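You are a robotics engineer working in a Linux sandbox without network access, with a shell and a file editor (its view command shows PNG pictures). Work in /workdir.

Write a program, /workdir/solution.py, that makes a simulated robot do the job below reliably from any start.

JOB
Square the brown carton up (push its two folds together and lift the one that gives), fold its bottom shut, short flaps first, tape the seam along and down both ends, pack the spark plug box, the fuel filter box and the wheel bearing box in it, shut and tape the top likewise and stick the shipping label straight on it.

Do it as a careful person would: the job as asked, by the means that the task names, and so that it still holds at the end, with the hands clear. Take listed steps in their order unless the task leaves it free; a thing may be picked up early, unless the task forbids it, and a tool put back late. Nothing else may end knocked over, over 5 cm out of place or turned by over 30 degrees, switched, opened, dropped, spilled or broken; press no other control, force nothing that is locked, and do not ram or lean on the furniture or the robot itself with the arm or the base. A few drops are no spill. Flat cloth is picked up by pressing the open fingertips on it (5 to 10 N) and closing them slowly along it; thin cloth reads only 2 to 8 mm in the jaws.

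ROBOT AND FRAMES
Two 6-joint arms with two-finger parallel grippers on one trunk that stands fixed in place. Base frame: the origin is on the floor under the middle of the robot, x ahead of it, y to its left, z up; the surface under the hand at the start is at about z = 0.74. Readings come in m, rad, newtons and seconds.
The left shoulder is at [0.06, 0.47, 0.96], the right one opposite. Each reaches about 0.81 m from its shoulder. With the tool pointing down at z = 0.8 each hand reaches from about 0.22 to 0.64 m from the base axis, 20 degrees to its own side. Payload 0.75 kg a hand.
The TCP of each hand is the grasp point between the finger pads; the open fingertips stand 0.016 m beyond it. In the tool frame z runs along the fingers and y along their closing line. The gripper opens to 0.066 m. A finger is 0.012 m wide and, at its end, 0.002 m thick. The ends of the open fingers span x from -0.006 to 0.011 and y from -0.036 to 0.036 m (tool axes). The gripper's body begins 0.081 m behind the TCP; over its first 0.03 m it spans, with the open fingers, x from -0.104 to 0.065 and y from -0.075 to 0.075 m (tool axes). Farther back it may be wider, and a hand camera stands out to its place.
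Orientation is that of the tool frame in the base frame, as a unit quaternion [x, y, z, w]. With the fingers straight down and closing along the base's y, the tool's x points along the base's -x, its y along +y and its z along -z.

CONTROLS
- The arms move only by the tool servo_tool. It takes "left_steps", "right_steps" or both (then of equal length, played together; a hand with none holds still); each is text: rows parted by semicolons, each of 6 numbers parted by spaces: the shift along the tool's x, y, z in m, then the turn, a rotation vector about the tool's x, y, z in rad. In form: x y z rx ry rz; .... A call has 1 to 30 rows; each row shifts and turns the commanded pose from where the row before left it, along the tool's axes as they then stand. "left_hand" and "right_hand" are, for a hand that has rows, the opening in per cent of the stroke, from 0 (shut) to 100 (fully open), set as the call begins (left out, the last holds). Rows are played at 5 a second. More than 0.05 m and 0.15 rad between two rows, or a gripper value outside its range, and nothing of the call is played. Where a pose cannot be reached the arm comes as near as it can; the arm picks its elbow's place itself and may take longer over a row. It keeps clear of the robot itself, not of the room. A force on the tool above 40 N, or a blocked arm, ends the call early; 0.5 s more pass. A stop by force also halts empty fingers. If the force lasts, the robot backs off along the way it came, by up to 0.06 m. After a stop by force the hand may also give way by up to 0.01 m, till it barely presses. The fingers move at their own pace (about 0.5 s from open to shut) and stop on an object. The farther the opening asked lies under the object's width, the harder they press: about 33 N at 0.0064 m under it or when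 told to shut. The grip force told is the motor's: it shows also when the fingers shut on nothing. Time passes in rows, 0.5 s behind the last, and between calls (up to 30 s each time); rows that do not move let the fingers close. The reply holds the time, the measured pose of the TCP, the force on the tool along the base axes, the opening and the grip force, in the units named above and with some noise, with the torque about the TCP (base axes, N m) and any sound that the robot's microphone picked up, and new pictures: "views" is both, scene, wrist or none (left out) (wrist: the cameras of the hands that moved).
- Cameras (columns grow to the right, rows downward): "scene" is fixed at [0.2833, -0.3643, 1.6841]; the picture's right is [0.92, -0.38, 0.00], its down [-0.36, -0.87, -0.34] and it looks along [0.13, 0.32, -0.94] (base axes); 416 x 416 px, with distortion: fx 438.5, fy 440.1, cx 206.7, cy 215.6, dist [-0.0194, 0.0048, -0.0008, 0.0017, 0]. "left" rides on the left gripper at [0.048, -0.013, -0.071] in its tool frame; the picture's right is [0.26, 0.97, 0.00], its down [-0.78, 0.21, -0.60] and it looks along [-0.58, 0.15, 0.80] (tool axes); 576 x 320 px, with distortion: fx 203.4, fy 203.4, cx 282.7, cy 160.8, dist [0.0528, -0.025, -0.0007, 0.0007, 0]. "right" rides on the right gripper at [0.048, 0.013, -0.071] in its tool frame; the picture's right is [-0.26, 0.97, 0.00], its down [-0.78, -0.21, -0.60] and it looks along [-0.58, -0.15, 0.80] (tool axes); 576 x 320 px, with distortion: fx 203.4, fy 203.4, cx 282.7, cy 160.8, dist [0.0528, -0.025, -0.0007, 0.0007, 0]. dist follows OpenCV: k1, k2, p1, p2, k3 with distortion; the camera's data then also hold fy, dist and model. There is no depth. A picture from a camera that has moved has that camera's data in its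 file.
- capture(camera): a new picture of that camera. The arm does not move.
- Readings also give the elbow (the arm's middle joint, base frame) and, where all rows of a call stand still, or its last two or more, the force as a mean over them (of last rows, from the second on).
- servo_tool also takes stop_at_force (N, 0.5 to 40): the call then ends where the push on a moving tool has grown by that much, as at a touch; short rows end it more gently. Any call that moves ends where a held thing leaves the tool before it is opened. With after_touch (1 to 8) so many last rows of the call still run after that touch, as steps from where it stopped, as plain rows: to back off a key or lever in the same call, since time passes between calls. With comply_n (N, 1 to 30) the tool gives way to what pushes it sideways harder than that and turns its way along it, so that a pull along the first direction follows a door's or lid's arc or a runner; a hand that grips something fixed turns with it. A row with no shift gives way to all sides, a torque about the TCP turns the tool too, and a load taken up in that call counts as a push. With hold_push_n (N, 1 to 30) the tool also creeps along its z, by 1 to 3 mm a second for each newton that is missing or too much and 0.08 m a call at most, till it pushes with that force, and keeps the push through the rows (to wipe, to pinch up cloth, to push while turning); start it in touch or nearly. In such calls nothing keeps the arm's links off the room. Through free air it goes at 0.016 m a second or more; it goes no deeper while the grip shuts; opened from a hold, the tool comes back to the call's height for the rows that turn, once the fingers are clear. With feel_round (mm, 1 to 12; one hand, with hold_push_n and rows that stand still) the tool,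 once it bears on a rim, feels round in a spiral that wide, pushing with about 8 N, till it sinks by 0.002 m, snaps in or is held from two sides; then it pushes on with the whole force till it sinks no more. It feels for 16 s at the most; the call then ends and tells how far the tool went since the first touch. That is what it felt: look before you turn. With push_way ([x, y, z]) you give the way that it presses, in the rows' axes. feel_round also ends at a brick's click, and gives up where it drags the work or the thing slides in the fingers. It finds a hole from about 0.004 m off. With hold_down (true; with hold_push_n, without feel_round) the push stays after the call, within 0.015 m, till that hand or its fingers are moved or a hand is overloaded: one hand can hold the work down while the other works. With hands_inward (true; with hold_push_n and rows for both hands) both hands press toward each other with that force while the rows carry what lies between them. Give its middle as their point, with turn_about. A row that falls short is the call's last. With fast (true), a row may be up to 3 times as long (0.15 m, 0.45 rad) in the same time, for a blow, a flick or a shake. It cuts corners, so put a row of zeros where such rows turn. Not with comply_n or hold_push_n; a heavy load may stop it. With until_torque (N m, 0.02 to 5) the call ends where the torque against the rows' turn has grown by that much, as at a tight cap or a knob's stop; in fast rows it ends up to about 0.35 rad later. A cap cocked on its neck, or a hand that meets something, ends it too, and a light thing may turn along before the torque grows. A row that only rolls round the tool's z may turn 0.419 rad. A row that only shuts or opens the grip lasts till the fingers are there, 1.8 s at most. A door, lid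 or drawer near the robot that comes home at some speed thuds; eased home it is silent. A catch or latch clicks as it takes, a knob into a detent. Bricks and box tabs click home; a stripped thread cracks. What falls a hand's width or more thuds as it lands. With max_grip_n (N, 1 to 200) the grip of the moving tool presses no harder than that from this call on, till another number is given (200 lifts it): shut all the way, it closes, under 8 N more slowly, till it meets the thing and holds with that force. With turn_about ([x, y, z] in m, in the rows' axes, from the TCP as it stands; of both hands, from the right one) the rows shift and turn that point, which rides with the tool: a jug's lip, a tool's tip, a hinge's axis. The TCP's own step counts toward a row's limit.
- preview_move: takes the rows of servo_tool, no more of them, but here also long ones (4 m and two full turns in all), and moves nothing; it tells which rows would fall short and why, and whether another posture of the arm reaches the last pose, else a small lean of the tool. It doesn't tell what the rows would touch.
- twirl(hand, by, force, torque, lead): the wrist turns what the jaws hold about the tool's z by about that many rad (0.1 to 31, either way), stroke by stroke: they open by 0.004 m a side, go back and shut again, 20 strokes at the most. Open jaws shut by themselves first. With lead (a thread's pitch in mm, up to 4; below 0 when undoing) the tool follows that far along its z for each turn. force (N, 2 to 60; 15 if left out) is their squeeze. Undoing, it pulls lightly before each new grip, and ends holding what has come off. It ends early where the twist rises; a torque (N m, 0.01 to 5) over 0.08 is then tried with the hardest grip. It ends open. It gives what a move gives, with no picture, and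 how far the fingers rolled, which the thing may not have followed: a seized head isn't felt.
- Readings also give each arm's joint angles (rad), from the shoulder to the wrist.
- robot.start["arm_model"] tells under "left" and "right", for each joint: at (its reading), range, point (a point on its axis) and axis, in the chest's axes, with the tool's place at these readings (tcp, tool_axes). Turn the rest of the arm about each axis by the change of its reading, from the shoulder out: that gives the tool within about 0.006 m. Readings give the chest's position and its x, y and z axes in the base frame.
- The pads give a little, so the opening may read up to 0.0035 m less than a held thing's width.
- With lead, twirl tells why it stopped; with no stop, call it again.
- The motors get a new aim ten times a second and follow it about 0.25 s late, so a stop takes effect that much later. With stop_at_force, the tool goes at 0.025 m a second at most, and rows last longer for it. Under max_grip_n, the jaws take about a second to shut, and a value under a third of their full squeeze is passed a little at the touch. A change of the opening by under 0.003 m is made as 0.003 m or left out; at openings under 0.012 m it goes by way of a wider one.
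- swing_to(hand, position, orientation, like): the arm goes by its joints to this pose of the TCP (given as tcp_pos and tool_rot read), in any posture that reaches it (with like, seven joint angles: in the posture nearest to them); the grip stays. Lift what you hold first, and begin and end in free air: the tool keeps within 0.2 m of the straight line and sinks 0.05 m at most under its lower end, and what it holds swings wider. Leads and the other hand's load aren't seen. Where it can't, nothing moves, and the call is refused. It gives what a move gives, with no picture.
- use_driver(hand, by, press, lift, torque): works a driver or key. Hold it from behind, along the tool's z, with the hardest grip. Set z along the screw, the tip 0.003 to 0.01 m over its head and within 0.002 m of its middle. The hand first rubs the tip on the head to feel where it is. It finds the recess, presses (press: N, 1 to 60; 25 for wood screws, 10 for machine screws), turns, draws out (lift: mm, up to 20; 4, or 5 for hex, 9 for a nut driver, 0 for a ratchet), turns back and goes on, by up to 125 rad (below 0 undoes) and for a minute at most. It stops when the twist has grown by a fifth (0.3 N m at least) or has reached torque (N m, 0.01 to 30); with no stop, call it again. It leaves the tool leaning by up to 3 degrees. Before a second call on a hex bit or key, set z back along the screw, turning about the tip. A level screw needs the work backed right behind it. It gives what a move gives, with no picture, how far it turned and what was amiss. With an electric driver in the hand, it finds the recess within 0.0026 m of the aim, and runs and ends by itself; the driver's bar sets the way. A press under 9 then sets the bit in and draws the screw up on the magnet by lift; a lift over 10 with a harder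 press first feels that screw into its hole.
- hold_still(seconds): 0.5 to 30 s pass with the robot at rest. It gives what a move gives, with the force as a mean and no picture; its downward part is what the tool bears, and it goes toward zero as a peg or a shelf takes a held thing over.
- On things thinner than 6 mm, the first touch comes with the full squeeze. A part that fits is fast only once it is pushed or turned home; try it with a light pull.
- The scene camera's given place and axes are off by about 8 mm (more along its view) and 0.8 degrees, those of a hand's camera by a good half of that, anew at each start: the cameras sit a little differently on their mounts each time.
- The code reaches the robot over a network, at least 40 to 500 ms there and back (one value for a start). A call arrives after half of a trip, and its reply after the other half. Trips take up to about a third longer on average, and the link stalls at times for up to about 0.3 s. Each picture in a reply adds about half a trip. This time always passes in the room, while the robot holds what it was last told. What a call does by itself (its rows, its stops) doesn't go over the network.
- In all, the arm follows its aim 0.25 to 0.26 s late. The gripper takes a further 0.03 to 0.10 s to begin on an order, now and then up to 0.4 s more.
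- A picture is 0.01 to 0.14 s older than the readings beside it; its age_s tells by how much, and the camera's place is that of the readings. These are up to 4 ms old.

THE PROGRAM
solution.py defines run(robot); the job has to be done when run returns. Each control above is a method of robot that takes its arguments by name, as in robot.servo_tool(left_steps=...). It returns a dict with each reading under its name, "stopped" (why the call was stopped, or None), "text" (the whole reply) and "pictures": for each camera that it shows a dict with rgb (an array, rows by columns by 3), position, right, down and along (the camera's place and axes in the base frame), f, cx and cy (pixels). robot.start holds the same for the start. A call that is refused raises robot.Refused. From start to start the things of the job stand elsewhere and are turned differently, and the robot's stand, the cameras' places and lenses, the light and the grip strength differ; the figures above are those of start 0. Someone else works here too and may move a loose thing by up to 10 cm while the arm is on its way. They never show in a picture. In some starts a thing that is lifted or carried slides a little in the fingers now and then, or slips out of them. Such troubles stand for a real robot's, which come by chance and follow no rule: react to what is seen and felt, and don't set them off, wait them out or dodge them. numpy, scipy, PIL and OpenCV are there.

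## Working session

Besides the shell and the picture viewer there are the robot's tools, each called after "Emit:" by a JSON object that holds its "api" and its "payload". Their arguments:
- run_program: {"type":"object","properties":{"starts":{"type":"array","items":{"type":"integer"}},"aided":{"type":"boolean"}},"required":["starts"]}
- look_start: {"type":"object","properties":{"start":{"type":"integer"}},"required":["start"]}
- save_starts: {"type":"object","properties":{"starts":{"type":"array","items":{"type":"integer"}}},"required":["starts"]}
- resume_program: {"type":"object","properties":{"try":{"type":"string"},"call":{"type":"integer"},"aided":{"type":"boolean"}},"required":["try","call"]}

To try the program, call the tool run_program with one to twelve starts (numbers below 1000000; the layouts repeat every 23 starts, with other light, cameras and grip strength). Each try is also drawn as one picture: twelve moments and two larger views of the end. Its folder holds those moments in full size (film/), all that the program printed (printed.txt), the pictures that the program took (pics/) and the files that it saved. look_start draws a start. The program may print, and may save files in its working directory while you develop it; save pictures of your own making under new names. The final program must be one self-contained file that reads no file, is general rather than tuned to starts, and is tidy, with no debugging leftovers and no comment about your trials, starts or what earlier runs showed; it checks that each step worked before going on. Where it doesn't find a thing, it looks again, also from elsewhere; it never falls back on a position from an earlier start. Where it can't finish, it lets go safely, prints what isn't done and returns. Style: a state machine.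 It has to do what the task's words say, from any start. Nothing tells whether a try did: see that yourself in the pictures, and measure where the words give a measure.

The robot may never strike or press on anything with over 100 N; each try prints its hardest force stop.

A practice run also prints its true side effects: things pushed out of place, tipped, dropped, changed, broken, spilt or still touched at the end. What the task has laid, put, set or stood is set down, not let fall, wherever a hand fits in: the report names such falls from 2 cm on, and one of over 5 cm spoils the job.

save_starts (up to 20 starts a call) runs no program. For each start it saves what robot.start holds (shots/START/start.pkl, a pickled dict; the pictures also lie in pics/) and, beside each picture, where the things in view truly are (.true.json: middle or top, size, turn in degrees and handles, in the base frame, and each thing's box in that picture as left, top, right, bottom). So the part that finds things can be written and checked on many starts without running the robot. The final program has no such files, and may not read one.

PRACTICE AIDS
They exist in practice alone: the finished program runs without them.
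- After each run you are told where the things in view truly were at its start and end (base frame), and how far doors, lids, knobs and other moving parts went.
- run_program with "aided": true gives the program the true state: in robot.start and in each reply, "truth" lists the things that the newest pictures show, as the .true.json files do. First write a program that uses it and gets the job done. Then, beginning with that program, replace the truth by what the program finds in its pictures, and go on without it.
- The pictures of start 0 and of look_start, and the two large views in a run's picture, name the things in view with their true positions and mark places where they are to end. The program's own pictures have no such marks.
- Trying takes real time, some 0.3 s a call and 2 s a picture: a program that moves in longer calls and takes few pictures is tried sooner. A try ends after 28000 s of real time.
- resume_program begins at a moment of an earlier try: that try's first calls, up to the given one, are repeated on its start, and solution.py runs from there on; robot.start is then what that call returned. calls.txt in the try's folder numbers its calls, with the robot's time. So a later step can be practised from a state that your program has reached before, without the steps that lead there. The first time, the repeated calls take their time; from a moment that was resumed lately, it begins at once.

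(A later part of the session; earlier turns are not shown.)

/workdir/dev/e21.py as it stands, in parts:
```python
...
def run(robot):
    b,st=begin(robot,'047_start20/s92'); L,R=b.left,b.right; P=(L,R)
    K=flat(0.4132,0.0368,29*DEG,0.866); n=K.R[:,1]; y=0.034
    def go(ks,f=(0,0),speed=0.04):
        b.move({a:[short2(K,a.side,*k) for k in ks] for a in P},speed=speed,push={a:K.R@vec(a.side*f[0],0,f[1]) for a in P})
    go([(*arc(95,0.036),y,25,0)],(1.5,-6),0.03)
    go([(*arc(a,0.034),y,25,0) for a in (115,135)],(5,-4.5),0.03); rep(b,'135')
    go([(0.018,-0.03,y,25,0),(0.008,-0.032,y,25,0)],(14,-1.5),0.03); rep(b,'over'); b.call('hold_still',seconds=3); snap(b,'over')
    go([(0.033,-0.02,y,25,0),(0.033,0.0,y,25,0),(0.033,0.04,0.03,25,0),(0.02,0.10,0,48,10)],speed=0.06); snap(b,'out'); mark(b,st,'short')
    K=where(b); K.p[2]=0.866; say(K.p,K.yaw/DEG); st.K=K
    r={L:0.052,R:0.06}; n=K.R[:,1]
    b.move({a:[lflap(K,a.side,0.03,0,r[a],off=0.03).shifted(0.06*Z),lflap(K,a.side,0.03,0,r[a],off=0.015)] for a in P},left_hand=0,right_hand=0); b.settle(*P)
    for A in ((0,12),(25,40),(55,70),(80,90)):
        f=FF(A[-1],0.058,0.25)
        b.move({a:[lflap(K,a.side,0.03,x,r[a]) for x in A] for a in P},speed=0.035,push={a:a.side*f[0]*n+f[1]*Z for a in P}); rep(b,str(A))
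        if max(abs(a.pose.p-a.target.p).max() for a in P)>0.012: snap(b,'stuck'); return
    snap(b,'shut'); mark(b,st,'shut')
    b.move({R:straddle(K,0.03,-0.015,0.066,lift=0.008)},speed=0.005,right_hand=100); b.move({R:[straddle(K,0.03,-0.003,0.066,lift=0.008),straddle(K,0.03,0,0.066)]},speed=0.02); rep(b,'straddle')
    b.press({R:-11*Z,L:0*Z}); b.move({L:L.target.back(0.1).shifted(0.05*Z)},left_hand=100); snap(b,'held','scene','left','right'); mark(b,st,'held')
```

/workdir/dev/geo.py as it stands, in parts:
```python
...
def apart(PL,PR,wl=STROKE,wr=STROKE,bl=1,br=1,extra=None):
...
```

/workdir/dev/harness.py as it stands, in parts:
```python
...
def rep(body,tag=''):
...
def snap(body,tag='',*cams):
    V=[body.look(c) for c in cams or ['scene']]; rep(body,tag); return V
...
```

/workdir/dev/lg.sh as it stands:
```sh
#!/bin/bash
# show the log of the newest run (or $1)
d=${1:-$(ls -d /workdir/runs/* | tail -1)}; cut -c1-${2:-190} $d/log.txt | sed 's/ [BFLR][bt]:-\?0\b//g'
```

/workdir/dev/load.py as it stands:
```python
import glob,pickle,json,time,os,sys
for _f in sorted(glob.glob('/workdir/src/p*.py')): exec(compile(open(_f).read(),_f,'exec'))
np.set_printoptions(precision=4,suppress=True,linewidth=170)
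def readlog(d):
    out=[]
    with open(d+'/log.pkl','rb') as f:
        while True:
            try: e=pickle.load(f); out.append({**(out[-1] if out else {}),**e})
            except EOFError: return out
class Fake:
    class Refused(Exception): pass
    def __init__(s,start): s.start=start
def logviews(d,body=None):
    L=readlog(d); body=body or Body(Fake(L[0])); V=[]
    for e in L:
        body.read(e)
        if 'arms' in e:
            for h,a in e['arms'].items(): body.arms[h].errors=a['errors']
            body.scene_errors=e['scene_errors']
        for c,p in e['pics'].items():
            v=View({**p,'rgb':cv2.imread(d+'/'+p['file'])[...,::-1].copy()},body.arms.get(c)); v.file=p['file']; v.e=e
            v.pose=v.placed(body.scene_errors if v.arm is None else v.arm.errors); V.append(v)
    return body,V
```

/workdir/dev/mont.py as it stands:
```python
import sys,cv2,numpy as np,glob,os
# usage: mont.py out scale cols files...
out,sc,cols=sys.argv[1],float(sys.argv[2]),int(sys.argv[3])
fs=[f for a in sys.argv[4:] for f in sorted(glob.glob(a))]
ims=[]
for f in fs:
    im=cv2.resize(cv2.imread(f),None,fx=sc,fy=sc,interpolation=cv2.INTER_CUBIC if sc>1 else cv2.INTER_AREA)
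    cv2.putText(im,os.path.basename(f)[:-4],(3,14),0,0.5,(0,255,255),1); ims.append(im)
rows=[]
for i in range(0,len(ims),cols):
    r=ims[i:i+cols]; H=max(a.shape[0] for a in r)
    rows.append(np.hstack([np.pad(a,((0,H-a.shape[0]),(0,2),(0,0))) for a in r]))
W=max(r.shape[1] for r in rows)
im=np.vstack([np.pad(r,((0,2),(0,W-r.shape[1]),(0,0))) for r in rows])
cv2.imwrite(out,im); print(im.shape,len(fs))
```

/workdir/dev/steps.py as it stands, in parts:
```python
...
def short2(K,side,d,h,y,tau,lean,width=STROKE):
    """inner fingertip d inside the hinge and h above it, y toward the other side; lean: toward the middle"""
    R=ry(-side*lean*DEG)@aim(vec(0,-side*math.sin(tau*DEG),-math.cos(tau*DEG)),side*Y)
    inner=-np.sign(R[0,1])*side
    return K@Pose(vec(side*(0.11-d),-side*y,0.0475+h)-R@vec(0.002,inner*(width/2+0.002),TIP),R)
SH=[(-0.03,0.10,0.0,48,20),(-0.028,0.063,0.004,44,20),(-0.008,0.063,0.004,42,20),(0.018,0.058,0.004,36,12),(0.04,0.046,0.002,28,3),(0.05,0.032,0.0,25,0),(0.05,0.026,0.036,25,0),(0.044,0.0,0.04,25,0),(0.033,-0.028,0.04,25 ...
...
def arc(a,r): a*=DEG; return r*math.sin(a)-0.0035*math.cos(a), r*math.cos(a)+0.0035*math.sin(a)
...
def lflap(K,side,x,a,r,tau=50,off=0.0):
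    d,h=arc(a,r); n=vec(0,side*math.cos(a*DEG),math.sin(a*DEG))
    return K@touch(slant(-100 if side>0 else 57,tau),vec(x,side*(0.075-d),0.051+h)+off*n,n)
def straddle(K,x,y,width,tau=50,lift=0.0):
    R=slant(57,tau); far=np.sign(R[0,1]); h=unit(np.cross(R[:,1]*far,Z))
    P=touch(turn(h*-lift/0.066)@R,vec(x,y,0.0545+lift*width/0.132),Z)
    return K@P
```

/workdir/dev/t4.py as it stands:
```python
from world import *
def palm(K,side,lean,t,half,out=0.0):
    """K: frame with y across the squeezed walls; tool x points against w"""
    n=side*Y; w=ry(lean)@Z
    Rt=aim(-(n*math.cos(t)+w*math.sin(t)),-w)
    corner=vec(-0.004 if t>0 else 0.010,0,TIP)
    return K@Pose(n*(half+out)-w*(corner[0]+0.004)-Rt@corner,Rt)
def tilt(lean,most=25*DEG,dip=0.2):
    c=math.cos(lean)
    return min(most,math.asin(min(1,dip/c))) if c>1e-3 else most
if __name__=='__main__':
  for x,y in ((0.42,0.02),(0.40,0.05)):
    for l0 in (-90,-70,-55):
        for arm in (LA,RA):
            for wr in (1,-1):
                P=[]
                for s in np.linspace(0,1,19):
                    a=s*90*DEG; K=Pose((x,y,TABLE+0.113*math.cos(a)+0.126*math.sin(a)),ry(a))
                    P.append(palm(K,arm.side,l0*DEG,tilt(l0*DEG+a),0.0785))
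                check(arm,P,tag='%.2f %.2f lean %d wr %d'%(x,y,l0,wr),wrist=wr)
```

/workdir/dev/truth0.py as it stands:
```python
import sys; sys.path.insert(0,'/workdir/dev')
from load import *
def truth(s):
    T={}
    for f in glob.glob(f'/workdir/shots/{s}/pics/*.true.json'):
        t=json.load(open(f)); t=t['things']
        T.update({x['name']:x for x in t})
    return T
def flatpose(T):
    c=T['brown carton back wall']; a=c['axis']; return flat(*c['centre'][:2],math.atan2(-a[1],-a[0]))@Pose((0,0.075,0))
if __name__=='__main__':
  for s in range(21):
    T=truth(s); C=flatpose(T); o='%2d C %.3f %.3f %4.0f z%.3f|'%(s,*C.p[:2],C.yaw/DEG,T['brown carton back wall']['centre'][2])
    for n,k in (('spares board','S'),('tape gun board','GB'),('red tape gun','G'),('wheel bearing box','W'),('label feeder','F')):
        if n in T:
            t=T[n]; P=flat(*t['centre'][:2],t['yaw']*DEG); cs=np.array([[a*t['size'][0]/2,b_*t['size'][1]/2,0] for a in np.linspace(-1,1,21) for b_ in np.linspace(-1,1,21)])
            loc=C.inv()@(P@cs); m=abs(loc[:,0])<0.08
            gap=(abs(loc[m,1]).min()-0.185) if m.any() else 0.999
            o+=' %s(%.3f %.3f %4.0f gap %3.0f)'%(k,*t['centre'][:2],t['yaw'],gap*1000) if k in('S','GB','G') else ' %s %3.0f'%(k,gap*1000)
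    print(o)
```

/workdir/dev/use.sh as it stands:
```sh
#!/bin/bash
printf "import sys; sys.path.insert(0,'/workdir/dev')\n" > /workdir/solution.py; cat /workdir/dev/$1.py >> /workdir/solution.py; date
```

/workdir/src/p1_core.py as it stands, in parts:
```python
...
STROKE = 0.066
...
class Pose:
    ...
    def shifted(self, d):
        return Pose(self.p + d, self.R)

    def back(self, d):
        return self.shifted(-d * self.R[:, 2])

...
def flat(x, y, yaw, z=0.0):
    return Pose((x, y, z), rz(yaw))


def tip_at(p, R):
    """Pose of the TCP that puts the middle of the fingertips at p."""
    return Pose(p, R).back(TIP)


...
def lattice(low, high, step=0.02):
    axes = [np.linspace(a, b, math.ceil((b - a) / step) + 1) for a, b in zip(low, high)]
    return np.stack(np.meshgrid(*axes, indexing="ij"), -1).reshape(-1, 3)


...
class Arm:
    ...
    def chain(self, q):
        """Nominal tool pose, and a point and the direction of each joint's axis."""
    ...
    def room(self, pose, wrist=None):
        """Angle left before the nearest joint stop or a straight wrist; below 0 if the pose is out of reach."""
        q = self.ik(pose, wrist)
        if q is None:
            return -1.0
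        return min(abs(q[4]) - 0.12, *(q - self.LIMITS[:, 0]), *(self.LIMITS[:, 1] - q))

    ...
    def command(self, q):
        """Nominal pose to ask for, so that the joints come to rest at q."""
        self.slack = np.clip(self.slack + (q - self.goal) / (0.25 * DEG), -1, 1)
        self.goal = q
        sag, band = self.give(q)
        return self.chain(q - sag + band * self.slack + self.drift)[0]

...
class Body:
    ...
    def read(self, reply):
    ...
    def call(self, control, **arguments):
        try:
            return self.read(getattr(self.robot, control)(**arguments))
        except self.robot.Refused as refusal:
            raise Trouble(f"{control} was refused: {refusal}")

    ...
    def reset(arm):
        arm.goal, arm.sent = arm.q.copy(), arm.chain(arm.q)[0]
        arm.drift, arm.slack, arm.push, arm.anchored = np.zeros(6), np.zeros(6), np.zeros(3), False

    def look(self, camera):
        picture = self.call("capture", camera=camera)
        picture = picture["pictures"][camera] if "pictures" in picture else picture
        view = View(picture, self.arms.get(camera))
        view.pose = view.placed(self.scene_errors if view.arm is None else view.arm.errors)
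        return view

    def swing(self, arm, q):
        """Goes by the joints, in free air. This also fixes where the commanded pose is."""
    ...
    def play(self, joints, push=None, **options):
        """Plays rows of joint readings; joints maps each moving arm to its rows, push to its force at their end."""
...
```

Emit:
{"api": "resume_program", "payload": {"try": "047_start20", "call": 133, "aided": true}}

```text
start 20: the program ran to its end; ended at 222 s after 8 calls; force stops 0; side effects: none; picture: runs/050_start20/film.png
truly, at the start (base frame, m): brown carton middle [0.465, 0.105, 0.742], turned -90.0 degrees; spark plug box middle [0.355, -0.325, 0.759], turned -90.0 degrees; brown carton inside top [0.42, 0.105, 0.818], turned -90.0 degrees; fuel filter box middle [0.43, -0.35, 0.763], turned -90.0 degrees; wheel bearing box middle [0.435, -0.24, 0.758], turned -90.0 degrees; shipping label middle [0.56, -0.315, 0.821], turned -90.0 degrees; spares board middle [0.48, -0.295, 0.743], turned -90.0 degrees; label feeder middle [0.586, -0.315, 0.783], turned -90.0 degrees; brown carton left bottom flap middle [0.38, 0.14, 0.748], turned to 0.0 degrees (shut 90.0, open 0.0); brown carton front bottom flap middle [0.376, 0.105, 0.742], turned to 0.0 degrees (shut 90.0, open 0.0); brown carton left wall middle [0.465, 0.14, 0.748], turned to 2.0 degrees (shut 90.0, open 0.0); brown carton back bottom flap middle [0.376, -0.045, 0.751], turned to 0.0 degrees (shut 90.0, open 0.0); brown carton back wall middle [0.465, -0.045, 0.751], turned to 178.0 degrees (shut 90.0, open 0.0); brown carton right bottom flap middle [0.38, -0.08, 0.744], turned to -0.0 degrees (shut 90.0, open 0.0); brown carton left top flap middle [0.55,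 0.14, 0.748], turned to 0.0 degrees (shut 90.0, open 0.0); brown carton front top flap middle [0.554, 0.105, 0.742], turned to 0.0 degrees (shut 90.0, open 0.0)
truly, at the end (base frame, m): brown carton middle [0.357, 0.105, 0.866], turned -141.0 degrees; brown carton inside top [0.406, 0.046, 0.911], turned -141.0 degrees; shipping label middle [0.56, -0.315, 0.821], turned -90.0 degrees; brown carton front bottom flap middle [0.357, 0.105, 0.955], turned to 0.1 degrees (shut 90.0, open 0.0); brown carton back bottom flap middle [0.457, -0.011, 0.955], turned to 0.0 degrees (shut 90.0, open 0.0); brown carton left bottom flap middle [0.465, 0.093, 0.911], turned to 93.1 degrees (shut 90.0, open 0.0); brown carton back wall middle [0.457, -0.011, 0.866], turned to 88.6 degrees (shut 90.0, open 0.0); brown carton right bottom flap middle [0.35, 0.001, 0.917], turned to 84.8 degrees (shut 90.0, open 0.0); brown carton left wall middle [0.494, 0.118, 0.866], turned to 91.4 degrees (shut 90.0, open 0.0); brown carton front top flap middle [0.357, 0.105, 0.778], turned to 1.2 degrees (shut 90.0, open 0.0); brown carton right wall middle [0.321, -0.024, 0.866], turned to 91.4 degrees (shut 90.0, open 0.0); brown carton back top flap middle [0.458, -0.011, 0.778], turned to -0.2 degrees (shut 90.0, open 0.0); brown carton left top flap middle [0.494, 0.118, 0.782], turned to 0.0 degrees (shut 90.0, open 0.0); brown carton right top flap middle [0.321, -0.024, 0.782], turned to 0.1 degrees (shut 90.0, open 0.0); red tape gun middle [0.479, 0.34, 0.775], turned 0.0 degrees; tape gun board middle [0.48, 0.34, 0.743], turned -90.0 degrees
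truly, parts that move: brown carton left bottom flap turns from 90 (shut) to 0 (open) degrees: 0 at the start, 0 to 172 on the way, 93.1 at the end; brown carton front bottom flap turns from 90 (shut) to 0 (open) degrees: 0 at the start, 0 to 0.1 on the way, 0.1 at the end; brown carton left wall turns from 90 (shut) to 0 (open) degrees: 2 at the start, 2 to 94.1 on the way, 91.4 at the end; brown carton back bottom flap turns from 90 (shut) to 0 (open) degrees: 0 at the start, 0 to 0 on the way, 0 at the end; brown carton back wall turns from 90 (shut) to 0 (open) degrees: 178 at the start, 85.8 to 178 on the way, 88.6 at the end; brown carton right bottom flap turns from 90 (shut) to 0 (open) degrees: -0 at the start, -0 to 143.8 on the way, 84.8 at the end; brown carton left top flap turns from 90 (shut) to 0 (open) degrees: 0 at the start, 0 to 0 on the way, 0 at the end; brown carton front top flap turns from 90 (shut) to 0 (open) degrees: 0 at the start, -0.2 to 1.2 on the way, 1.2 at the end
```

```bash
cd /workdir && dev/lg.sh "" 230
```

```text
135 135 l e[-2, 4, -6] F[-11, 3, 5] w66 r e[-1, 0, 3] F[12, 12, 3] w66 |  Bw:92 Ft:1 Lb:136 Lw:88 Rb:130 Rw:88 C[0.376, 0.106, 0.866] y-150 t90
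136 over l e[-7, -5, 5] F[-32, 4, 3] w66 r e[9, 1, 9] F[25, 17, 4] w66 |  Bt:2 Bw:86 Lb:143 Lw:94 Rb:143 Rw:94 C[0.368, 0.098, 0.866] y-148 t90
138 over l e[3, 8, 2] F[-21, 3, 1] w66 r e[5, 2, 9] F[19, 12, 2] w66 |  Bw:86 Ft:1 Lb:172 Lw:94 Rb:144 Rw:94 C[0.363, 0.1, 0.866] y-147 t90
140 out l e[-1, 0, 0] F[11, -8, 2] w66 r e[0, -1, 0] F[8, 9, 0] w66 |  Bw:89 Ft:1 Lb:93 Lw:91 Rb:85 Rw:91 C[0.357, 0.105, 0.866] y-141 t90
MARK short call 140 t 218.4 wall 16
[0.4053 0.0453 0.866 ] 38.99999999999999
Traceback (most recent call last):
  File "/workdir/dev/harness.py", line 48, in run
    try: f(robot)
         ~^^^^^^^
  File "solution.py", line 17, in run
    b.move({a:[lflap(K,a.side,0.03,0,r[a],off=0.03).shifted(0.06*Z),lflap(K,a.side,0.03,0,r[a],off=0.015)] for a in P},left_hand=0,right_hand=0); b.settle(*P)
                                                                                                                                                  ~~~~~~~~^^^^
  File "/workdir/src/p1_core.py", line 421, in settle
    raise Trouble("a hand is held up by something")
load.Trouble: a hand is held up by something
```

```bash
cd /workdir/dev && cat > t8.py <<'EOF'
from load import *
L=readlog('/workdir/runs/049_start20')
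for e in L:
    print(e['n'],e['call'],'%.1f'%e['clock'],*['%s sent %s meas %s w%.3f'%(h[0],e['arms'][h]['sent'],np.array(e[h+'_tcp_pos']),e[h+'_grip_width']) for h in ('left','right') if 'arms' in e],[k[:40] for k in [e['kw'].get('left_steps','')]])
EOF
python3 t8.py; grep -c "" ../runs/049_start20/calls.txt; tail -8 ../runs/049_start20/calls.txt | cut -c1-250
```

```text
135 start 207.8 ['']
136 servo_tool 208.9 l sent [0.5264 0.0675 0.9095] meas [0.5231 0.0646 0.9086] w0.066 r sent [0.302  0.0061 0.9164] meas [0.3036 0.0038 0.906 ] w0.066 ['-0.002710 -0.006468 0.000220 0.006836 -0']
137 servo_tool 212.8 l sent [0.5264 0.0675 0.9095] meas [0.5225 0.0644 0.9046] w0.008 r sent [0.302  0.0061 0.9164] meas [0.3039 0.0042 0.9057] w0.012 ['0.000000 0.000000 0.000000 0.000000 0.00']
138 servo_tool 214.5 l sent [0.525  0.0621 0.9256] meas [0.5227 0.0643 0.9065] w0.008 r sent [0.3053 0.0067 0.9217] meas [0.3042 0.0048 0.907 ] w0.008 ['-0.012679 -0.000138 -0.017239 -0.010409 ']
139 servo_tool 216.7 l sent [0.5248 0.062  0.9269] meas [0.5231 0.0641 0.908 ] w0.008 r sent [0.3058 0.0074 0.9227] meas [0.3051 0.0064 0.9097] w0.008 ['-0.012615 -0.000150 -0.017283 -0.010516 ']
140 capture 216.7 l sent [0.5248 0.062  0.9269] meas [0.5231 0.0641 0.908 ] w0.008 r sent [0.3058 0.0074 0.9227] meas [0.3051 0.0064 0.9097] w0.008 ['']
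141 servo_tool 219.4 l sent [0.5248 0.062  0.9269] meas [0.5236 0.0638 0.9106] w0.066 r sent [0.3058 0.0074 0.9227] meas [0.3053 0.0064 0.9101] w0.066 ['0.000000 0.000000 0.000000 0.000000 0.00']
142 servo_tool 222.9 l sent [0.515  0.1132 1.0659] meas [0.5155 0.1108 1.0559] w0.066 r sent [ 0.3082 -0.0404  1.0521] meas [ 0.3104 -0.0376  1.0428] w0.066 ['-0.014445 0.003790 -0.023366 -0.019047 -']
143 capture 222.9 l sent [0.515  0.1132 1.0659] meas [0.5155 0.1108 1.0559] w0.066 r sent [ 0.3082 -0.0404  1.0521] meas [ 0.3104 -0.0376  1.0428] w0.066 ['']
144 servo_tool 226.5 l sent [0.3887 0.1533 0.988 ] meas [0.3888 0.1537 1.0003] w0.000 r sent [ 0.4931 -0.0352  0.9935] meas [ 0.4942 -0.0371  1.0038] w0.000 ['0.007315 -0.009195 -0.011303 0.020440 -0']
144
137 212.8 s servo_tool
138 214.5 s servo_tool
139 216.7 s servo_tool
140 216.9 s capture
141 219.4 s servo_tool
142 222.9 s servo_tool
143 223.2 s capture
144 226.5 s servo_tool
```

```bash
cd /workdir && python3 - <<'EOF'
s=open('src/p1_core.py').read()
old=s[s.index("        arm.goal, arm.sent = arm.q.copy(), arm.chain(arm.q)[0]"):s.index("    def look(self, camera):")]
s=s.replace(old,"""        arm.drift, arm.slack, arm.push, arm.anchored = np.zeros(6), np.zeros(6), np.zeros(3), False
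        arm.goal = arm.q.copy()
        arm.sent = arm.command(arm.goal)

""")
open('src/p1_core.py','w').write(s)
s=open('dev/e21.py').read()
a=s.index("    go([(*arc(95"); e=s.index("    go([(0.033,-0.02,y")
s=s[:a]+"""    go([(0.033,-0.03,y,25,0)],(0,-1)); w=0.009
    for _ in range(3):
        try: b.play({a:[a.goal]*4 for a in P},left_hand=w/STROKE*100,right_hand=w/STROKE*100,max_grip_n=18); break
        except Lost: pass
    b.call('hold_still',seconds=2); snap(b,'pinched')
    b.play({a:[a.goal]*4 for a in P},left_hand=100,right_hand=100,max_grip_n=200,push={a:0*Z for a in P}); rep(b,'open')
"""+s[e:]
s=s.replace("047_start20/s92","047_start20/s125").replace("snap(b,'out');","rep(b,'out'); b.swing(L,L.goal); b.swing(R,R.goal); snap(b,'out');")
open('dev/e21.py','w').write(s)
EOF
dev/use.sh e21
```

```text
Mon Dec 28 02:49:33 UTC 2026
```

Emit:
{"api": "resume_program", "payload": {"try": "047_start20", "call": 135, "aided": true}}

```text
start 20: the program ran to its end; ended at 249 s after 27 calls; force stops 0; side effects: pk carton back bottom is still touched; pk carton front bottom is still touched; picture: runs/051_start20/film.png
truly, at the start (base frame, m): brown carton middle [0.465, 0.105, 0.742], turned -90.0 degrees; spark plug box middle [0.355, -0.325, 0.759], turned -90.0 degrees; brown carton inside top [0.42, 0.105, 0.818], turned -90.0 degrees; fuel filter box middle [0.43, -0.35, 0.763], turned -90.0 degrees; wheel bearing box middle [0.435, -0.24, 0.758], turned -90.0 degrees; shipping label middle [0.56, -0.315, 0.821], turned -90.0 degrees; spares board middle [0.48, -0.295, 0.743], turned -90.0 degrees; label feeder middle [0.586, -0.315, 0.783], turned -90.0 degrees; brown carton left bottom flap middle [0.38, 0.14,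 0.748], turned to 0.0 degrees (shut 90.0, open 0.0); brown carton front bottom flap middle [0.376, 0.105, 0.742], turned to 0.0 degrees (shut 90.0, open 0.0); brown carton left wall middle [0.465, 0.14, 0.748], turned to 2.0 degrees (shut 90.0, open 0.0); brown carton back bottom flap middle [0.376, -0.045, 0.751], turned to 0.0 degrees (shut 90.0, open 0.0); brown carton back wall middle [0.465, -0.045, 0.751], turned to 178.0 degrees (shut 90.0, open 0.0); brown carton right bottom flap middle [0.38, -0.08, 0.744], turned to -0.0 degrees (shut 90.0, open 0.0); brown carton left top flap middle [0.55, 0.14, 0.748], turned to 0.0 degrees (shut 90.0, open 0.0); brown carton front top flap middle [0.554, 0.105, 0.742], turned to 0.0 degrees (shut 90.0, open 0.0)
truly, at the end (base frame, m): brown carton middle [0.368, 0.108, 0.866], turned -146.0 degrees; brown carton inside top [0.411, 0.044, 0.911], turned -146.0 degrees; fuel filter box middle [0.43, -0.35, 0.763], turned -90.0 degrees; shipping label middle [0.56, -0.315, 0.821], turned -90.0 degrees; brown carton back bottom flap middle [0.427, 0.009, 0.922], turned to 82.7 degrees (shut 90.0, open 0.0); brown carton left bottom flap middle [0.469, 0.086, 0.906], turned to 100.6 degrees (shut 90.0, open 0.0); brown carton front bottom flap middle [0.389, 0.076, 0.92], turned to 86.3 degrees (shut 90.0, open 0.0); brown carton back wall middle [0.448, -0.023, 0.866], turned to 92.6 degrees (shut 90.0, open 0.0); brown carton right bottom flap middle [0.348, 0.0, 0.909], turned to 96.6 degrees (shut 90.0, open 0.0); brown carton left wall middle [0.501, 0.105, 0.866], turned to 87.4 degrees (shut 90.0, open 0.0); brown carton back top flap middle [0.449, -0.023, 0.778], turned to -0.1 degrees (shut 90.0, open 0.0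); brown carton left top flap middle [0.501, 0.105, 0.782], turned to 0.0 degrees (shut 90.0, open 0.0); brown carton front top flap middle [0.369, 0.106, 0.778], turned to 3.3 degrees (shut 90.0, open 0.0); brown carton right top flap middle [0.316, -0.02, 0.782], turned to 0.1 degrees (shut 90.0, open 0.0); red tape gun middle [0.479, 0.34, 0.775], turned 0.0 degrees; tape gun board middle [0.48, 0.34, 0.743], turned -90.0 degrees
truly, parts that move: brown carton left bottom flap turns from 90 (shut) to 0 (open) degrees: 0 at the start, 0 to 171.3 on the way, 100.6 at the end; brown carton front bottom flap turns from 90 (shut) to 0 (open) degrees: 0 at the start, 0 to 86.6 on the way, 86.3 at the end; brown carton left wall turns from 90 (shut) to 0 (open) degrees: 2 at the start, 2 to 89.1 on the way, 87.4 at the end; brown carton back bottom flap turns from 90 (shut) to 0 (open) degrees: 0 at the start, 0 to 85.4 on the way, 82.7 at the end; brown carton back wall turns from 90 (shut) to 0 (open) degrees: 178 at the start, 90.9 to 178 on the way, 92.6 at the end; brown carton right bottom flap turns from 90 (shut) to 0 (open) degrees: -0 at the start, -0 to 168.1 on the way, 96.6 at the end; brown carton left top flap turns from 90 (shut) to 0 (open) degrees: 0 at the start, 0 to 0 on the way, 0 at the end; brown carton front top flap turns from 90 (shut) to 0 (open) degrees: 0 at the start, -0.5 to 3.8 on the way, 3.3 at the end
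```

```bash
cd /workdir && dev/lg.sh "" 230
```

```text
  #137 stopped in row 1 (left hand): the held thing left the tool; the commanded pose is now the measured one
  #138 stopped in row 1 (right hand): the held thing left the tool; the commanded pose is now the measured one
141 pinched l e[-3, -2, 0] F[-1, 1, 0] w9 r e[1, 0, 0] F[0, 0, 1] w10 |  Bt:1 Bw:96 Ft:1 Lb:169 Lw:84 Rb:164 Rw:84 C[0.373, 0.107, 0.866] y-147 t90
142 open l e[-3, -3, 0] F[0, -1, 1] w66 r e[0, 0, 0] F[-2, -4, -1] w66 |  Bt:1 Bw:93 Ft:1 Lb:129 Lw:87 Rb:126 Rw:87 C[0.372, 0.106, 0.866] y-147 t90
143 out l e[0, -1, -5] F[12, -8, 2] w66 r e[0, 0, -3] F[10, 10, 0] w66 |  Bt:1 Bw:93 Ft:1 Lb:110 Lw:87 Rb:111 Rw:87 C[0.369, 0.105, 0.866] y-146 t90
146 out l e[0, 0, -1] F[8, -6, 0] w66 r e[-1, -1, 1] F[5, 5, -2] w66 |  Bt:1 Bw:93 Ft:1 Lb:110 Lw:87 Rb:111 Rw:87 C[0.369, 0.105, 0.866] y-146 t90
MARK short call 146 t 226.9 wall 24
[0.4119 0.0413 0.866 ] 33.99999999999999
151 (0, 12) l e[0, 0, -1] F[-10, 11, 0] w0 r e[-1, -1, -5] F[-4, -9, 1] w0 |  Bb:9 Bt:1 Bw:93 Fb:11 Ft:1 Lb:110 Lw:87 Rb:110 Rw:87 C[0.369, 0.105, 0.866] y-146 t90
152 (25, 40) l e[0, 1, -2] F[-9, 10, 5] w0 r e[5, -5, -1] F[6, -3, 6] w0 |  Bb:31 Bt:2 Bw:93 Fb:36 Ft:1 Lb:110 Lw:87 Rb:110 Rw:87 C[0.37, 0.104, 0.866] y-146 t90
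153 (55, 70) l e[0, 0, -1] F[-10, 11, 5] w0 r e[5, -5, 0] F[1, -7, 7] w0 |  Bb:63 Bt:3 Bw:93 Fb:64 Lb:110 Lw:87 Rb:109 Rw:87 C[0.371, 0.103, 0.866] y-146 t90
154 (80, 90) l e[0, 0, -1] F[-6, 6, 8] w0 r e[3, -3, 1] F[2, 1, 8] w0 |  Bb:85 Bt:3 Bw:93 Fb:84 Lb:110 Lw:87 Rb:109 Rw:87 C[0.371, 0.103, 0.866] y-146 t90
155 shut l e[0, 0, -1] F[-6, 6, 8] w0 r e[3, -3, 1] F[2, 1, 8] w0 |  Bb:85 Bt:3 Bw:93 Fb:85 Lb:109 Lw:87 Rb:109 Rw:87 C[0.371, 0.103, 0.866] y-146 t90
MARK shut call 155 t 240.4 wall 38
157 straddle l e[0, -1, -1] F[-4, 5, 5] w0 r e[4, -3, 2] F[14, 8, 3] w66 |  Bb:82 Bw:92 Fb:86 Ft:4 Lb:101 Lw:88 Rb:97 Rw:88 C[0.367, 0.108, 0.866] y-146 t90
162 held l e[-1, 0, -2] F[-2, -1, -6] w66 r e[2, -3, 1] F[4, 2, 3] w66 |  Bb:83 Bw:93 Fb:86 Ft:3 Lb:101 Lw:87 Rb:97 C[0.368, 0.108, 0.866] y-146 t90
MARK held call 162 t 247.9 wall 51
```

```bash
cd /workdir && python3 dev/mont.py v/a.png 1.5 2 'runs/051_start20/p016*.png'
```

```text
(1108, 1492, 3) 3
```

View /workdir/v/a.png

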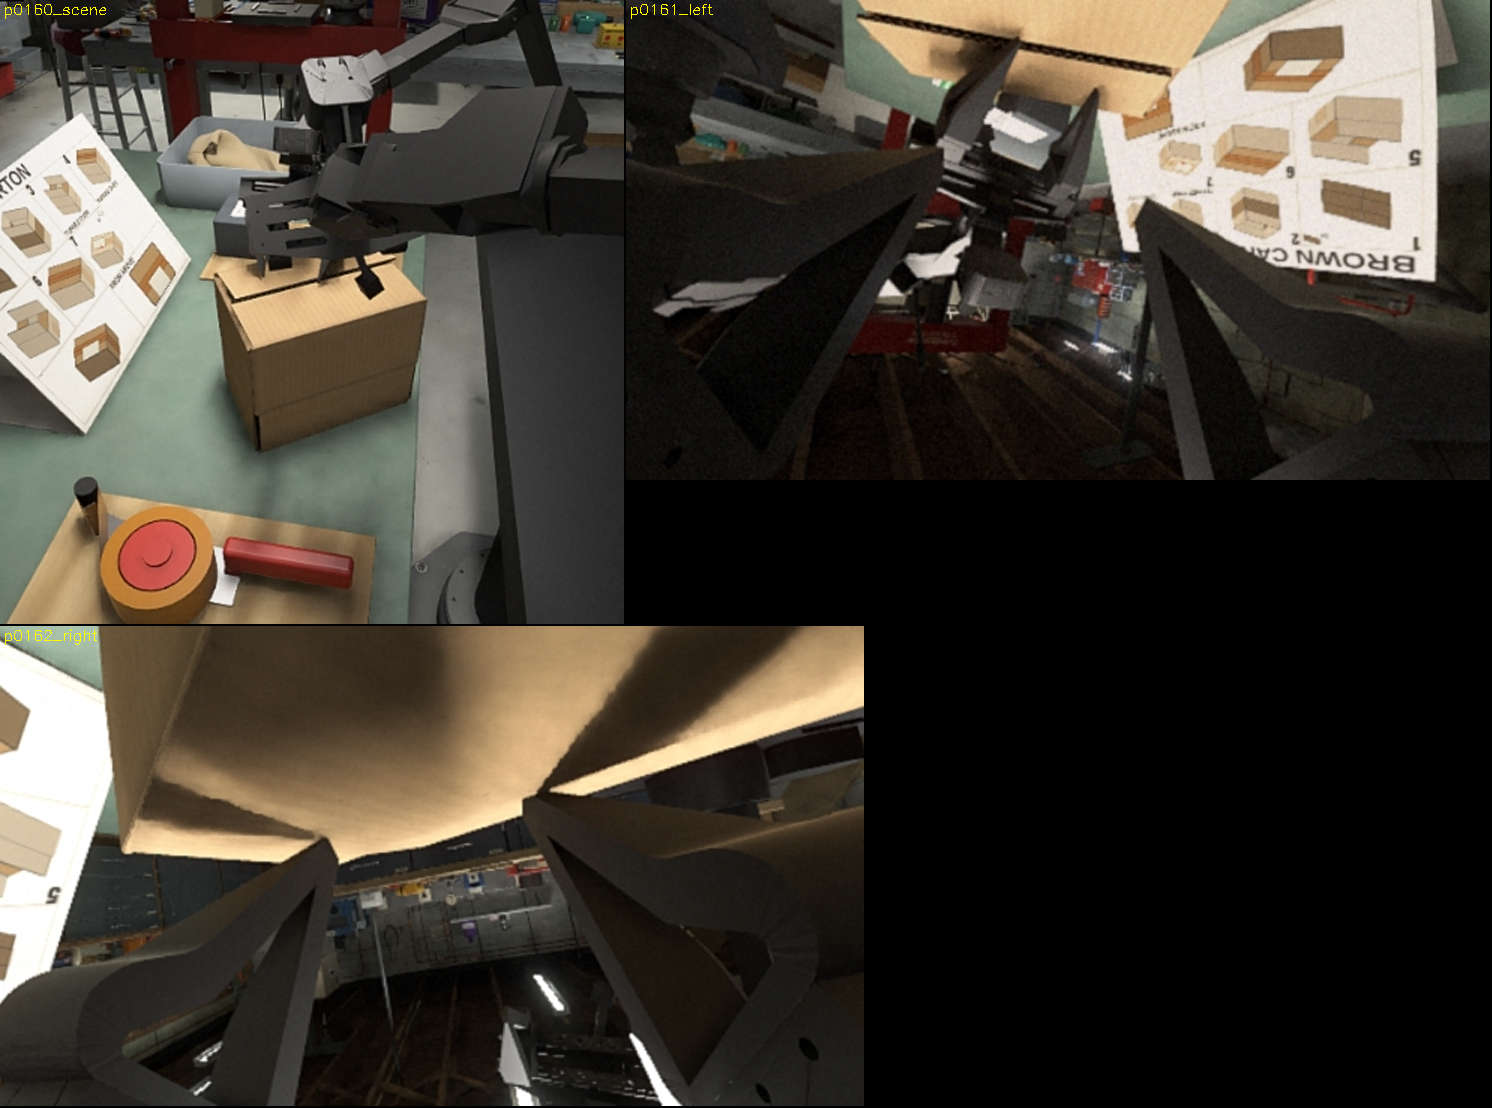

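```bash
cd /workdir/dev
cat >> steps.py <<'EOF'
GUN=np.column_stack([-Z,-X,Y])
def gun_at(K,x,z,lean,y=0.0): return K@Pose((x,y,z),ry(lean*DEG)@GUN)
G0=Pose((0.620,0.290,0.775))
HG=G0.inv()@tip_at(vec(0.442,0.323,0.753),DOWN)
def rolled(G,a,lift=0.0):
    piv=Pose((0,0.113,-0.027)); return (G@piv@Pose(R=rx(-a*DEG))@piv.inv()).shifted(lift*Z)
def cyl(c,r): return np.array([(c[0]+r*math.cos(t),c[1]+r*math.sin(t),z) for t in np.arange(0,6.28,0.2) for z in (-0.027,0,0.027)])
GUNP=np.vstack([cyl((-0.106,0.06),0.053),cyl((0,0),0.012),lattice((-0.295,0.0225,-0.018),(-0.165,0.0435,0.018),0.01)])
EOF
cat > t9.py <<'EOF'
from steps import *
K=flat(0.411,0.044,34*DEG,0.866)
PR=straddle(K,0.03,0,0.066)
for wr in (1,-1):
    print('wrist',wr)
    seq=[('roll%d'%a,rolled(G0,a)) for a in (0,20,40,60,80,90)]+[('up',rolled(G0,80,0.1))]
    seq+=[('via',gun_at(flat(0.45,0.25,10*DEG),0,0.95,-50)),('via2',gun_at(K,-0.15,0.08,-25,0.12))]
    seq+=[('%.2f %.2f %d'%k,gun_at(K,*k)) for k in ((-0.15,0,-25),(-0.1255,0,-25),(-0.1255,0.054,-20),(-0.11,0.066,0),(-0.05,0.066,15),(0.11,0.066,40),(0.1255,0.054,55),(0.1255,0,55),(0.14,0,30))]
    for n,G in seq:
        p=G@HG; q=LA.ik(p,wr); print(n,'room %.0f'%(LA.room(p,wr)/DEG),None if q is None else (q/DEG).round(),'wrist',p.back(0.2).p.round(2),'apart %.0f'%(1000*apart(p,PR,0.021,bl=wr,extra=G@GUNP)))
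EOF
python3 t9.py
```

```text
wrist 1
roll0 room 36 [ 21.  31. 106.  -0.  43.  21.] wrist [0.44 0.32 0.97] apart 191
roll20 room 36 [ 10.  26. 111.  30.  43. -12.] wrist [0.44 0.4  0.98] apart 228
roll40 room 43 [ -2.  27. 113.  52.  55. -39.] wrist [0.44 0.48 0.97] apart 281
roll60 room 35 [-12.  35. 110.  63.  72. -54.] wrist [0.44 0.55 0.93] apart 301
roll80 room 24 [-20.  46. 104.  68.  91. -62.] wrist [0.44 0.61 0.87] apart 331
roll90 room 17 [-22.  53. 100.  70. 100. -64.] wrist [0.44 0.62 0.83] apart 348
up room 31 [-20.  31. 107.  69.  95. -51.] wrist [0.44 0.61 0.97] apart 321
via room 30 [ 16.  -9. 148. 110.  73. -12.] wrist [0.26 0.41 1.04] apart 148
via2 room 44 [  97.    0.  123. -123.   51.  -69.] wrist [0.02 0.16 1.09] apart 134
-0.15 0.00 -25 room 36 [  86.   25.  105. -139.   48.  -55.] wrist [0.09 0.06 1.01] apart 108
-0.13 0.00 -25 room 32 [  83.   23.  108. -143.   48.  -52.] wrist [0.11 0.08 1.01] apart 90
-0.13 0.05 -20 room 33 [  81.   15.  106. -139.   39.  -54.] wrist [0.12 0.08 1.08] apart 51
-0.11 0.07 0 room 24 [  70.    8.  110. -151.   31.  -25.] wrist [0.18 0.12 1.11] apart 32
-0.05 0.07 15 room 1 [ 53.   6. 112. 174.  28.  20.] wrist [0.27 0.18 1.11] apart 3
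0.11 0.07 40 room 36 [ 21.  21.  94. 121.  42.  91.] wrist [0.47 0.32 1.09] apart 37
0.13 0.05 55 room 40 [ 15.  30.  87. 118.  48. 106.] wrist [0.51 0.35 1.05] apart 54
0.13 0.00 55 room 34 [ 15.  36.  90. 124.  52.  98.] wrist [0.51 0.35 1.  ] apart 66
0.14 0.00 30 room 40 [ 21.  26.  97. 128.  47.  71.] wrist [0.47 0.32 1.04] apart 34
wrist -1
roll0 room -5 [  21.   31.  106.  180.  -43. -159.] wrist [0.44 0.32 0.97] apart 191
roll20 room 7 [  10.   26.  111. -150.  -43.  168.] wrist [0.44 0.4  0.98] apart 228
roll40 room 34 [  -2.   27.  113. -128.  -55.  141.] wrist [0.44 0.48 0.97] apart 281
roll60 room 32 [ -12.   35.  110. -117.  -72.  126.] wrist [0.44 0.55 0.93] apart 301
roll80 room 14 [ -20.   46.  104. -112.  -91.  118.] wrist [0.44 0.61 0.87] apart 331
roll90 room 5 [ -22.   53.  100. -110. -100.  116.] wrist [0.44 0.62 0.83] apart 348
up room 9 [ -20.   31.  107. -111.  -95.  129.] wrist [0.44 0.61 0.97] apart 321
via room 7 [ 16.  -9. 148. -70. -73. 168.] wrist [0.26 0.41 1.04] apart 148
via2 room 44 [ 97.   0. 123.  57. -51. 111.] wrist [0.02 0.16 1.09] apart 134
-0.15 0.00 -25 room 42 [ 86.  25. 105.  41. -48. 125.] wrist [0.09 0.06 1.01] apart 108
-0.13 0.00 -25 room 41 [ 83.  23. 108.  37. -48. 128.] wrist [0.11 0.08 1.01] apart 90
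-0.13 0.05 -20 room 33 [ 81.  15. 106.  41. -39. 126.] wrist [0.12 0.08 1.08] apart 51
-0.11 0.07 0 room 20 [ 70.   8. 110.  29. -31. 155.] wrist [0.18 0.12 1.11] apart 32
-0.05 0.07 15 room 15 [  53.    6.  112.   -6.  -28. -160.] wrist [0.27 0.18 1.11] apart 3
0.11 0.07 40 room 36 [ 21.  21.  94. -59. -42. -89.] wrist [0.47 0.32 1.09] apart 37
0.13 0.05 55 room 40 [ 15.  30.  87. -62. -48. -74.] wrist [0.51 0.35 1.05] apart 54
0.13 0.00 55 room 34 [ 15.  36.  90. -56. -52. -82.] wrist [0.51 0.35 1.  ] apart 66
0.14 0.00 30 room 40 [  21.   26.   97.  -52.  -47. -109.] wrist [0.47 0.32 1.04] apart 34
```

```bash
cd /workdir/dev && cat > t9.py <<'EOF'
from steps import *
import sys
def hg(g): return G0.inv()@tip_at(vec(0.442,0.323,0.753),ry(-g*DEG)@DOWN)
for z0 in (0.866,0.795):
 for h,y in ((0,0.07),(8,0.07),(15,0.07),(8,0.04)):
  K=flat(0.415,y,h*DEG,z0); PR=straddle(K,0.06,0,0.066)
  sh=[min(r.room(short2(K,r.side,*k)) for k in SH[:6]+[(0.06,0,0.034,25,0),(0.033,-0.03,0.034,25,0)])/DEG for r in (LA,RA)]
  lf=[min(r.room(lflap(K,r.side,0.05,a,0.06)) for a in (0,45,90))/DEG for r in (LA,RA)]
  print('z',z0,'h',h,'y',y,'short',np.round(sh),'long',np.round(lf),'strad %.0f'%(RA.room(PR)/DEG))
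  for g in (0,15):
    ks=((-0.15,0,-25),(-0.1255,0,-25),(-0.1255,0.054,-20),(-0.11,0.066,-15),(-0.08,0.066,-10),(0,0.066,15),(0.11,0.066,40),(0.1255,0.054,55),(0.1255,0,55),(0.14,0,30))
    P=[gun_at(K,*k) for k in ks]; Q=np.array([LA.ik(G@hg(g),1) for G in P])/DEG
    print('   g',g,'q4',Q[:,3].round(),'q5',Q[:,4].min().round(),'q6',Q[:,5].min().round(),Q[:,5].max().round(),'q3',Q[:,2].max().round(),'apart',[round(1000*apart(G@hg(g),PR,0.021,extra=G@GUNP)) for G in P[2:5]])
EOF
python3 t9.py
```

```text
z 0.866 h 0 y 0.07 short [15. 25.] long [38. 13.] strad 16Traceback (most recent call last):
  File "/workdir/dev/t9.py", line 12, in <module>
    P=[gun_at(K,*k) for k in ks]; Q=np.array([LA.ik(G@hg(g),1) for G in P])/DEG
                                    ~~~~~~~~^^^^^^^^^^^^^^^^^^^^^^^^^^^^^^^
ValueError: setting an array element with a sequence. The requested array has an inhomogeneous shape after 1 dimensions. The detected shape was (10,) + inhomogeneous part.
```

```bash
cd /workdir/dev && sed -i 's/Q=np.array(\[LA.ik(G@hg(g),1) for G in P\])\/DEG/Q=np.array([np.zeros(6)+np.nan if LA.ik(G@hg(g),1) is None else LA.ik(G@hg(g),1) for G in P])\/DEG/; s/Q\[:,4\].min()/np.nanmin(Q[:,4])/; s/Q\[:,5\].min()/np.nanmin(Q[:,5])/; s/Q\[:,5\].max()/np.nanmax(Q[:,5])/; s/Q\[:,2\].max()/np.nanmax(Q[:,2])/' t9.py && python3 t9.py
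```

```text
z 0.866 h 0 y 0.07 short [15. 25.] long [38. 13.] strad 16
   g 0 q4 [150. 144. 133. 125. 118. 102.  86.  nan  nan  91.] q5 50.0 q6 -8.0 140.0 q3 146.0 apart [75, 56, 32]
   g 15 q4 [154. 145. 116. 100.  93.  80.  nan  nan  nan  nan] q5 26.0 q6 -7.0 99.0 q3 143.0 apart [75, 56, 32]
z 0.866 h 8 y 0.07 short [21. 26.] long [42. 18.] strad 21
   g 0 q4 [169. 162. 154. 143. 132. 109.  93.  nan  90.  97.] q5 41.0 q6 -18.0 144.0 q3 140.0 apart [75, 56, 32]
   g 15 q4 [-175.  175.  150.  116.  100.   82.   nan   nan   nan   76.] q5 15.0 q6 -30.0 128.0 q3 136.0 apart [75, 56, 32]
z 0.866 h 15 y 0.07 short [25. 27.] long [40. 25.] strad 27
   g 0 q4 [-176.  178.  173.  162.  148.  116.   99.   96.   99.  103.] q5 35.0 q6 -27.0 134.0 q3 134.0 apart [75, 56, 32]
   g 15 q4 [-151. -160. -160.  159.  114.   85.   77.   nan   nan   80.] q5 9.0 q6 -48.0 137.0 q3 130.0 apart [75, 56, 32]
z 0.866 h 8 y 0.04 short [14. 33.] long [40. 17.] strad 19
   g 0 q4 [171. 165. 157. 146. 135. 110.  92.  nan  nan  97.] q5 39.0 q6 -19.0 125.0 q3 134.0 apart [75, 56, 32]
   g 15 q4 [-172.  178.  157.  121.  102.   82.   nan   nan   nan   nan] q5 14.0 q6 -32.0 101.0 q3 130.0 apart [75, 56, 32]
z 0.795 h 0 y 0.07 short [12. 21.] long [31.  4.] strad 7
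   g 0 q4 [153. 148. 141. 134. 126. 107.  92.  nan  nan  94.] q5 61.0 q6 -18.0 124.0 q3 147.0 apart [75, 56, 32]
   g 15 q4 [163. 155. 138. 122. 110.  86.  nan  nan  nan  nan] q5 36.0 q6 -17.0 86.0 q3 147.0 apart [75, 56, 32]
z 0.795 h 8 y 0.07 short [17. 23.] long [35. 11.] strad 13
   g 0 q4 [170. 165. 159. 151. 141. 116.  98.  92.  93. 101.] q5 54.0 q6 -22.0 141.0 q3 141.0 apart [75, 56, 32]
   g 15 q4 [-176.  176.  165.  145.  125.   91.   78.   nan   nan   79.] q5 27.0 q6 -28.0 136.0 q3 140.0 apart [75, 56, 32]
z 0.795 h 15 y 0.07 short [20. 24.] long [36. 18.] strad 20
   g 0 q4 [-177.  178.  175.  167.  155.  125.  105.  100.  103.  108.] q5 50.0 q6 -26.0 124.0 q3 135.0 apart [75, 56, 32]
   g 15 q4 [-160. -166. -170.  172.  146.   97.   82.   nan   nan   85.] q5 23.0 q6 -37.0 124.0 q3 133.0 apart [75, 56, 32]
z 0.795 h 8 y 0.04 short [11. 29.] long [33. 10.] strad 11
   g 0 q4 [172. 167. 162. 154. 144. 118.  98.  nan  nan 101.] q5 51.0 q6 -22.0 113.0 q3 135.0 apart [75, 56, 32]
   g 15 q4 [-174.  179.  168.  149.  128.   92.   nan   nan   nan   78.] q5 25.0 q6 -29.0 121.0 q3 134.0 apart [75, 56, 32]
```

```bash
cd /workdir/dev && cat > t10.py <<'EOF'
from steps import *
from truth0 import truth
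def hg(g,a=0): return G0.inv()@tip_at(vec(0.442,0.323,0.753),rx(-a*DEG)@ry(-g*DEG)@DOWN@rz(math.pi))
GS=[]
for s in range(21):
    g=truth(s).get('red tape gun')
    if g: GS.append((s,flat(*g['centre'][:2],g['yaw']*DEG,0.775)@Pose((0.141,-0.05,0))))
print([(s,*G.p[:2].round(2).tolist(),round(G.yaw/DEG)) for s,G in GS])
for g in (0,10,20):
  for a0 in (0,6,12):
    out=[]
    for s,G in GS:
        Q=[LA.ik(rolled(G,a)@hg(g),-1) for a in (a0,a0+15,45,80)]; out.append(Q[0][3]/DEG)
    print(g,a0,np.round(out).astype(int).tolist())
for g in (0,10,20):
 for z0 in (0.866,0.795):
  for h,y in ((25,0.05),):
    K=flat(0.415,y,h*DEG,z0); PR=straddle(K,0.06,0,0.066)
    ks=((-0.15,0,-25),(-0.1255,0,-25),(-0.1255,0.054,-20),(-0.11,0.066,-15),(-0.08,0.066,-10),(0,0.066,15),(0.11,0.066,40),(0.1255,0.054,55),(0.1255,0,55),(0.14,0,30))
    P=[rolled(G0,80,0.1),gun_at(flat(0.45,0.25,10*DEG),0,0.95,-50)]+[gun_at(K,*k) for k in ks]; Q=np.array([LA.ik(G@hg(g),-1) for G in P])/DEG
    print('   g',g,z0,'q4',Q[:,3].round(),'q5',Q[:,4].round(),'q6',Q[:,5].min().round(),Q[:,5].max().round(),'q3',Q[:,2].min().round(),'apart',[round(1000*apart(G@hg(g),PR,0.021,bl=-1,extra=G@GUNP)) for G in P[4:7]])
EOF
python3 t10.py
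```

```text
[(0, 0.64, 0.28, 0), (2, 0.69, 0.29, 1), (4, 0.55, 0.29, 2), (5, 0.68, 0.28, 3), (6, 0.63, 0.34, 5), (7, 0.73, 0.27, 0), (9, 0.67, 0.28, -7), (10, 0.63, 0.26, 1)]
0 0 [180, 180, 180, 180, 180, 180, 180, 180]
0 6 [-172, -173, -170, -173, -171, -173, -172, -172]
0 12 [-163, -165, -159, -165, -162, -166, -164, -163]
10 0 [173, 174, 167, 173, 172, 175, 177, 171]
10 6 [-176, -176, -178, -177, -175, -176, -172, -178]
10 12 [-163, -164, -158, -166, -161, -166, -161, -164]
20 0 [154, 161, 129, 157, 148, 165, 167, 151]
20 6 [171, 176, 137, 170, 169, 177, -172, 165]
20 12 [-163, -164, -164, -170, -156, -167, -151, -170]
   g 0 0.866 q4 [-111.  -70.   25.   19.   21.   14.   -0.  -46.  -71.  -74.  -69.  -66.] q5 [-95. -73. -49. -48. -37. -33. -31. -36. -49. -53. -55. -52.] q6 -51.0 120.0 q3 70.0 apart [75, 56, 32]
   g 0 0.795 q4 [-111.  -70.   21.   17.   16.   10.   -0.  -37.  -64.  -68.  -64.  -60.] q5 [-95. -73. -60. -60. -49. -46. -44. -46. -53. -56. -58. -56.] q6 -51.0 109.0 q3 72.0 apart [75, 56, 32]
   g 10 0.866 q4 [-105.  -67.   43.   37.   45.   38.   11.  -74.  -90.  -90.  -85.  -84.] q5 [-89. -58. -37. -36. -25. -19. -14. -30. -53. -59. -60. -51.] q6 -59.0 135.0 q3 57.0 apart [75, 56, 32]
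   g 10 0.795 q4 [-105.  -67.   34.   29.   31.   23.    6.  -56.  -82.  -84.  -81.  -77.] q5 [-89. -58. -47. -46. -36. -30. -27. -35. -54. -60. -61. -53.] q6 -55.0 124.0 q3 62.0 apart [75, 56, 32]
   g 20 0.866 q4 [ -96.  -66.   71.   66.   87.   99.  122. -106. -105. -102.  -99. -102.] q5 [-83. -39. -31. -29. -22. -15.  -6. -32. -61. -70. -68. -56.] q6 -131.0 151.0 q3 37.0 apart [75, 56, 32]
   g 20 0.795 q4 [-96. -66.  54.  49.  58.  54.  28. -85. -99. -98. -95. -95.] q5 [-83. -39. -37. -35. -26. -18. -11. -30. -59. -68. -67. -54.] q6 -69.0 139.0 q3 46.0 apart [75, 56, 32]
```

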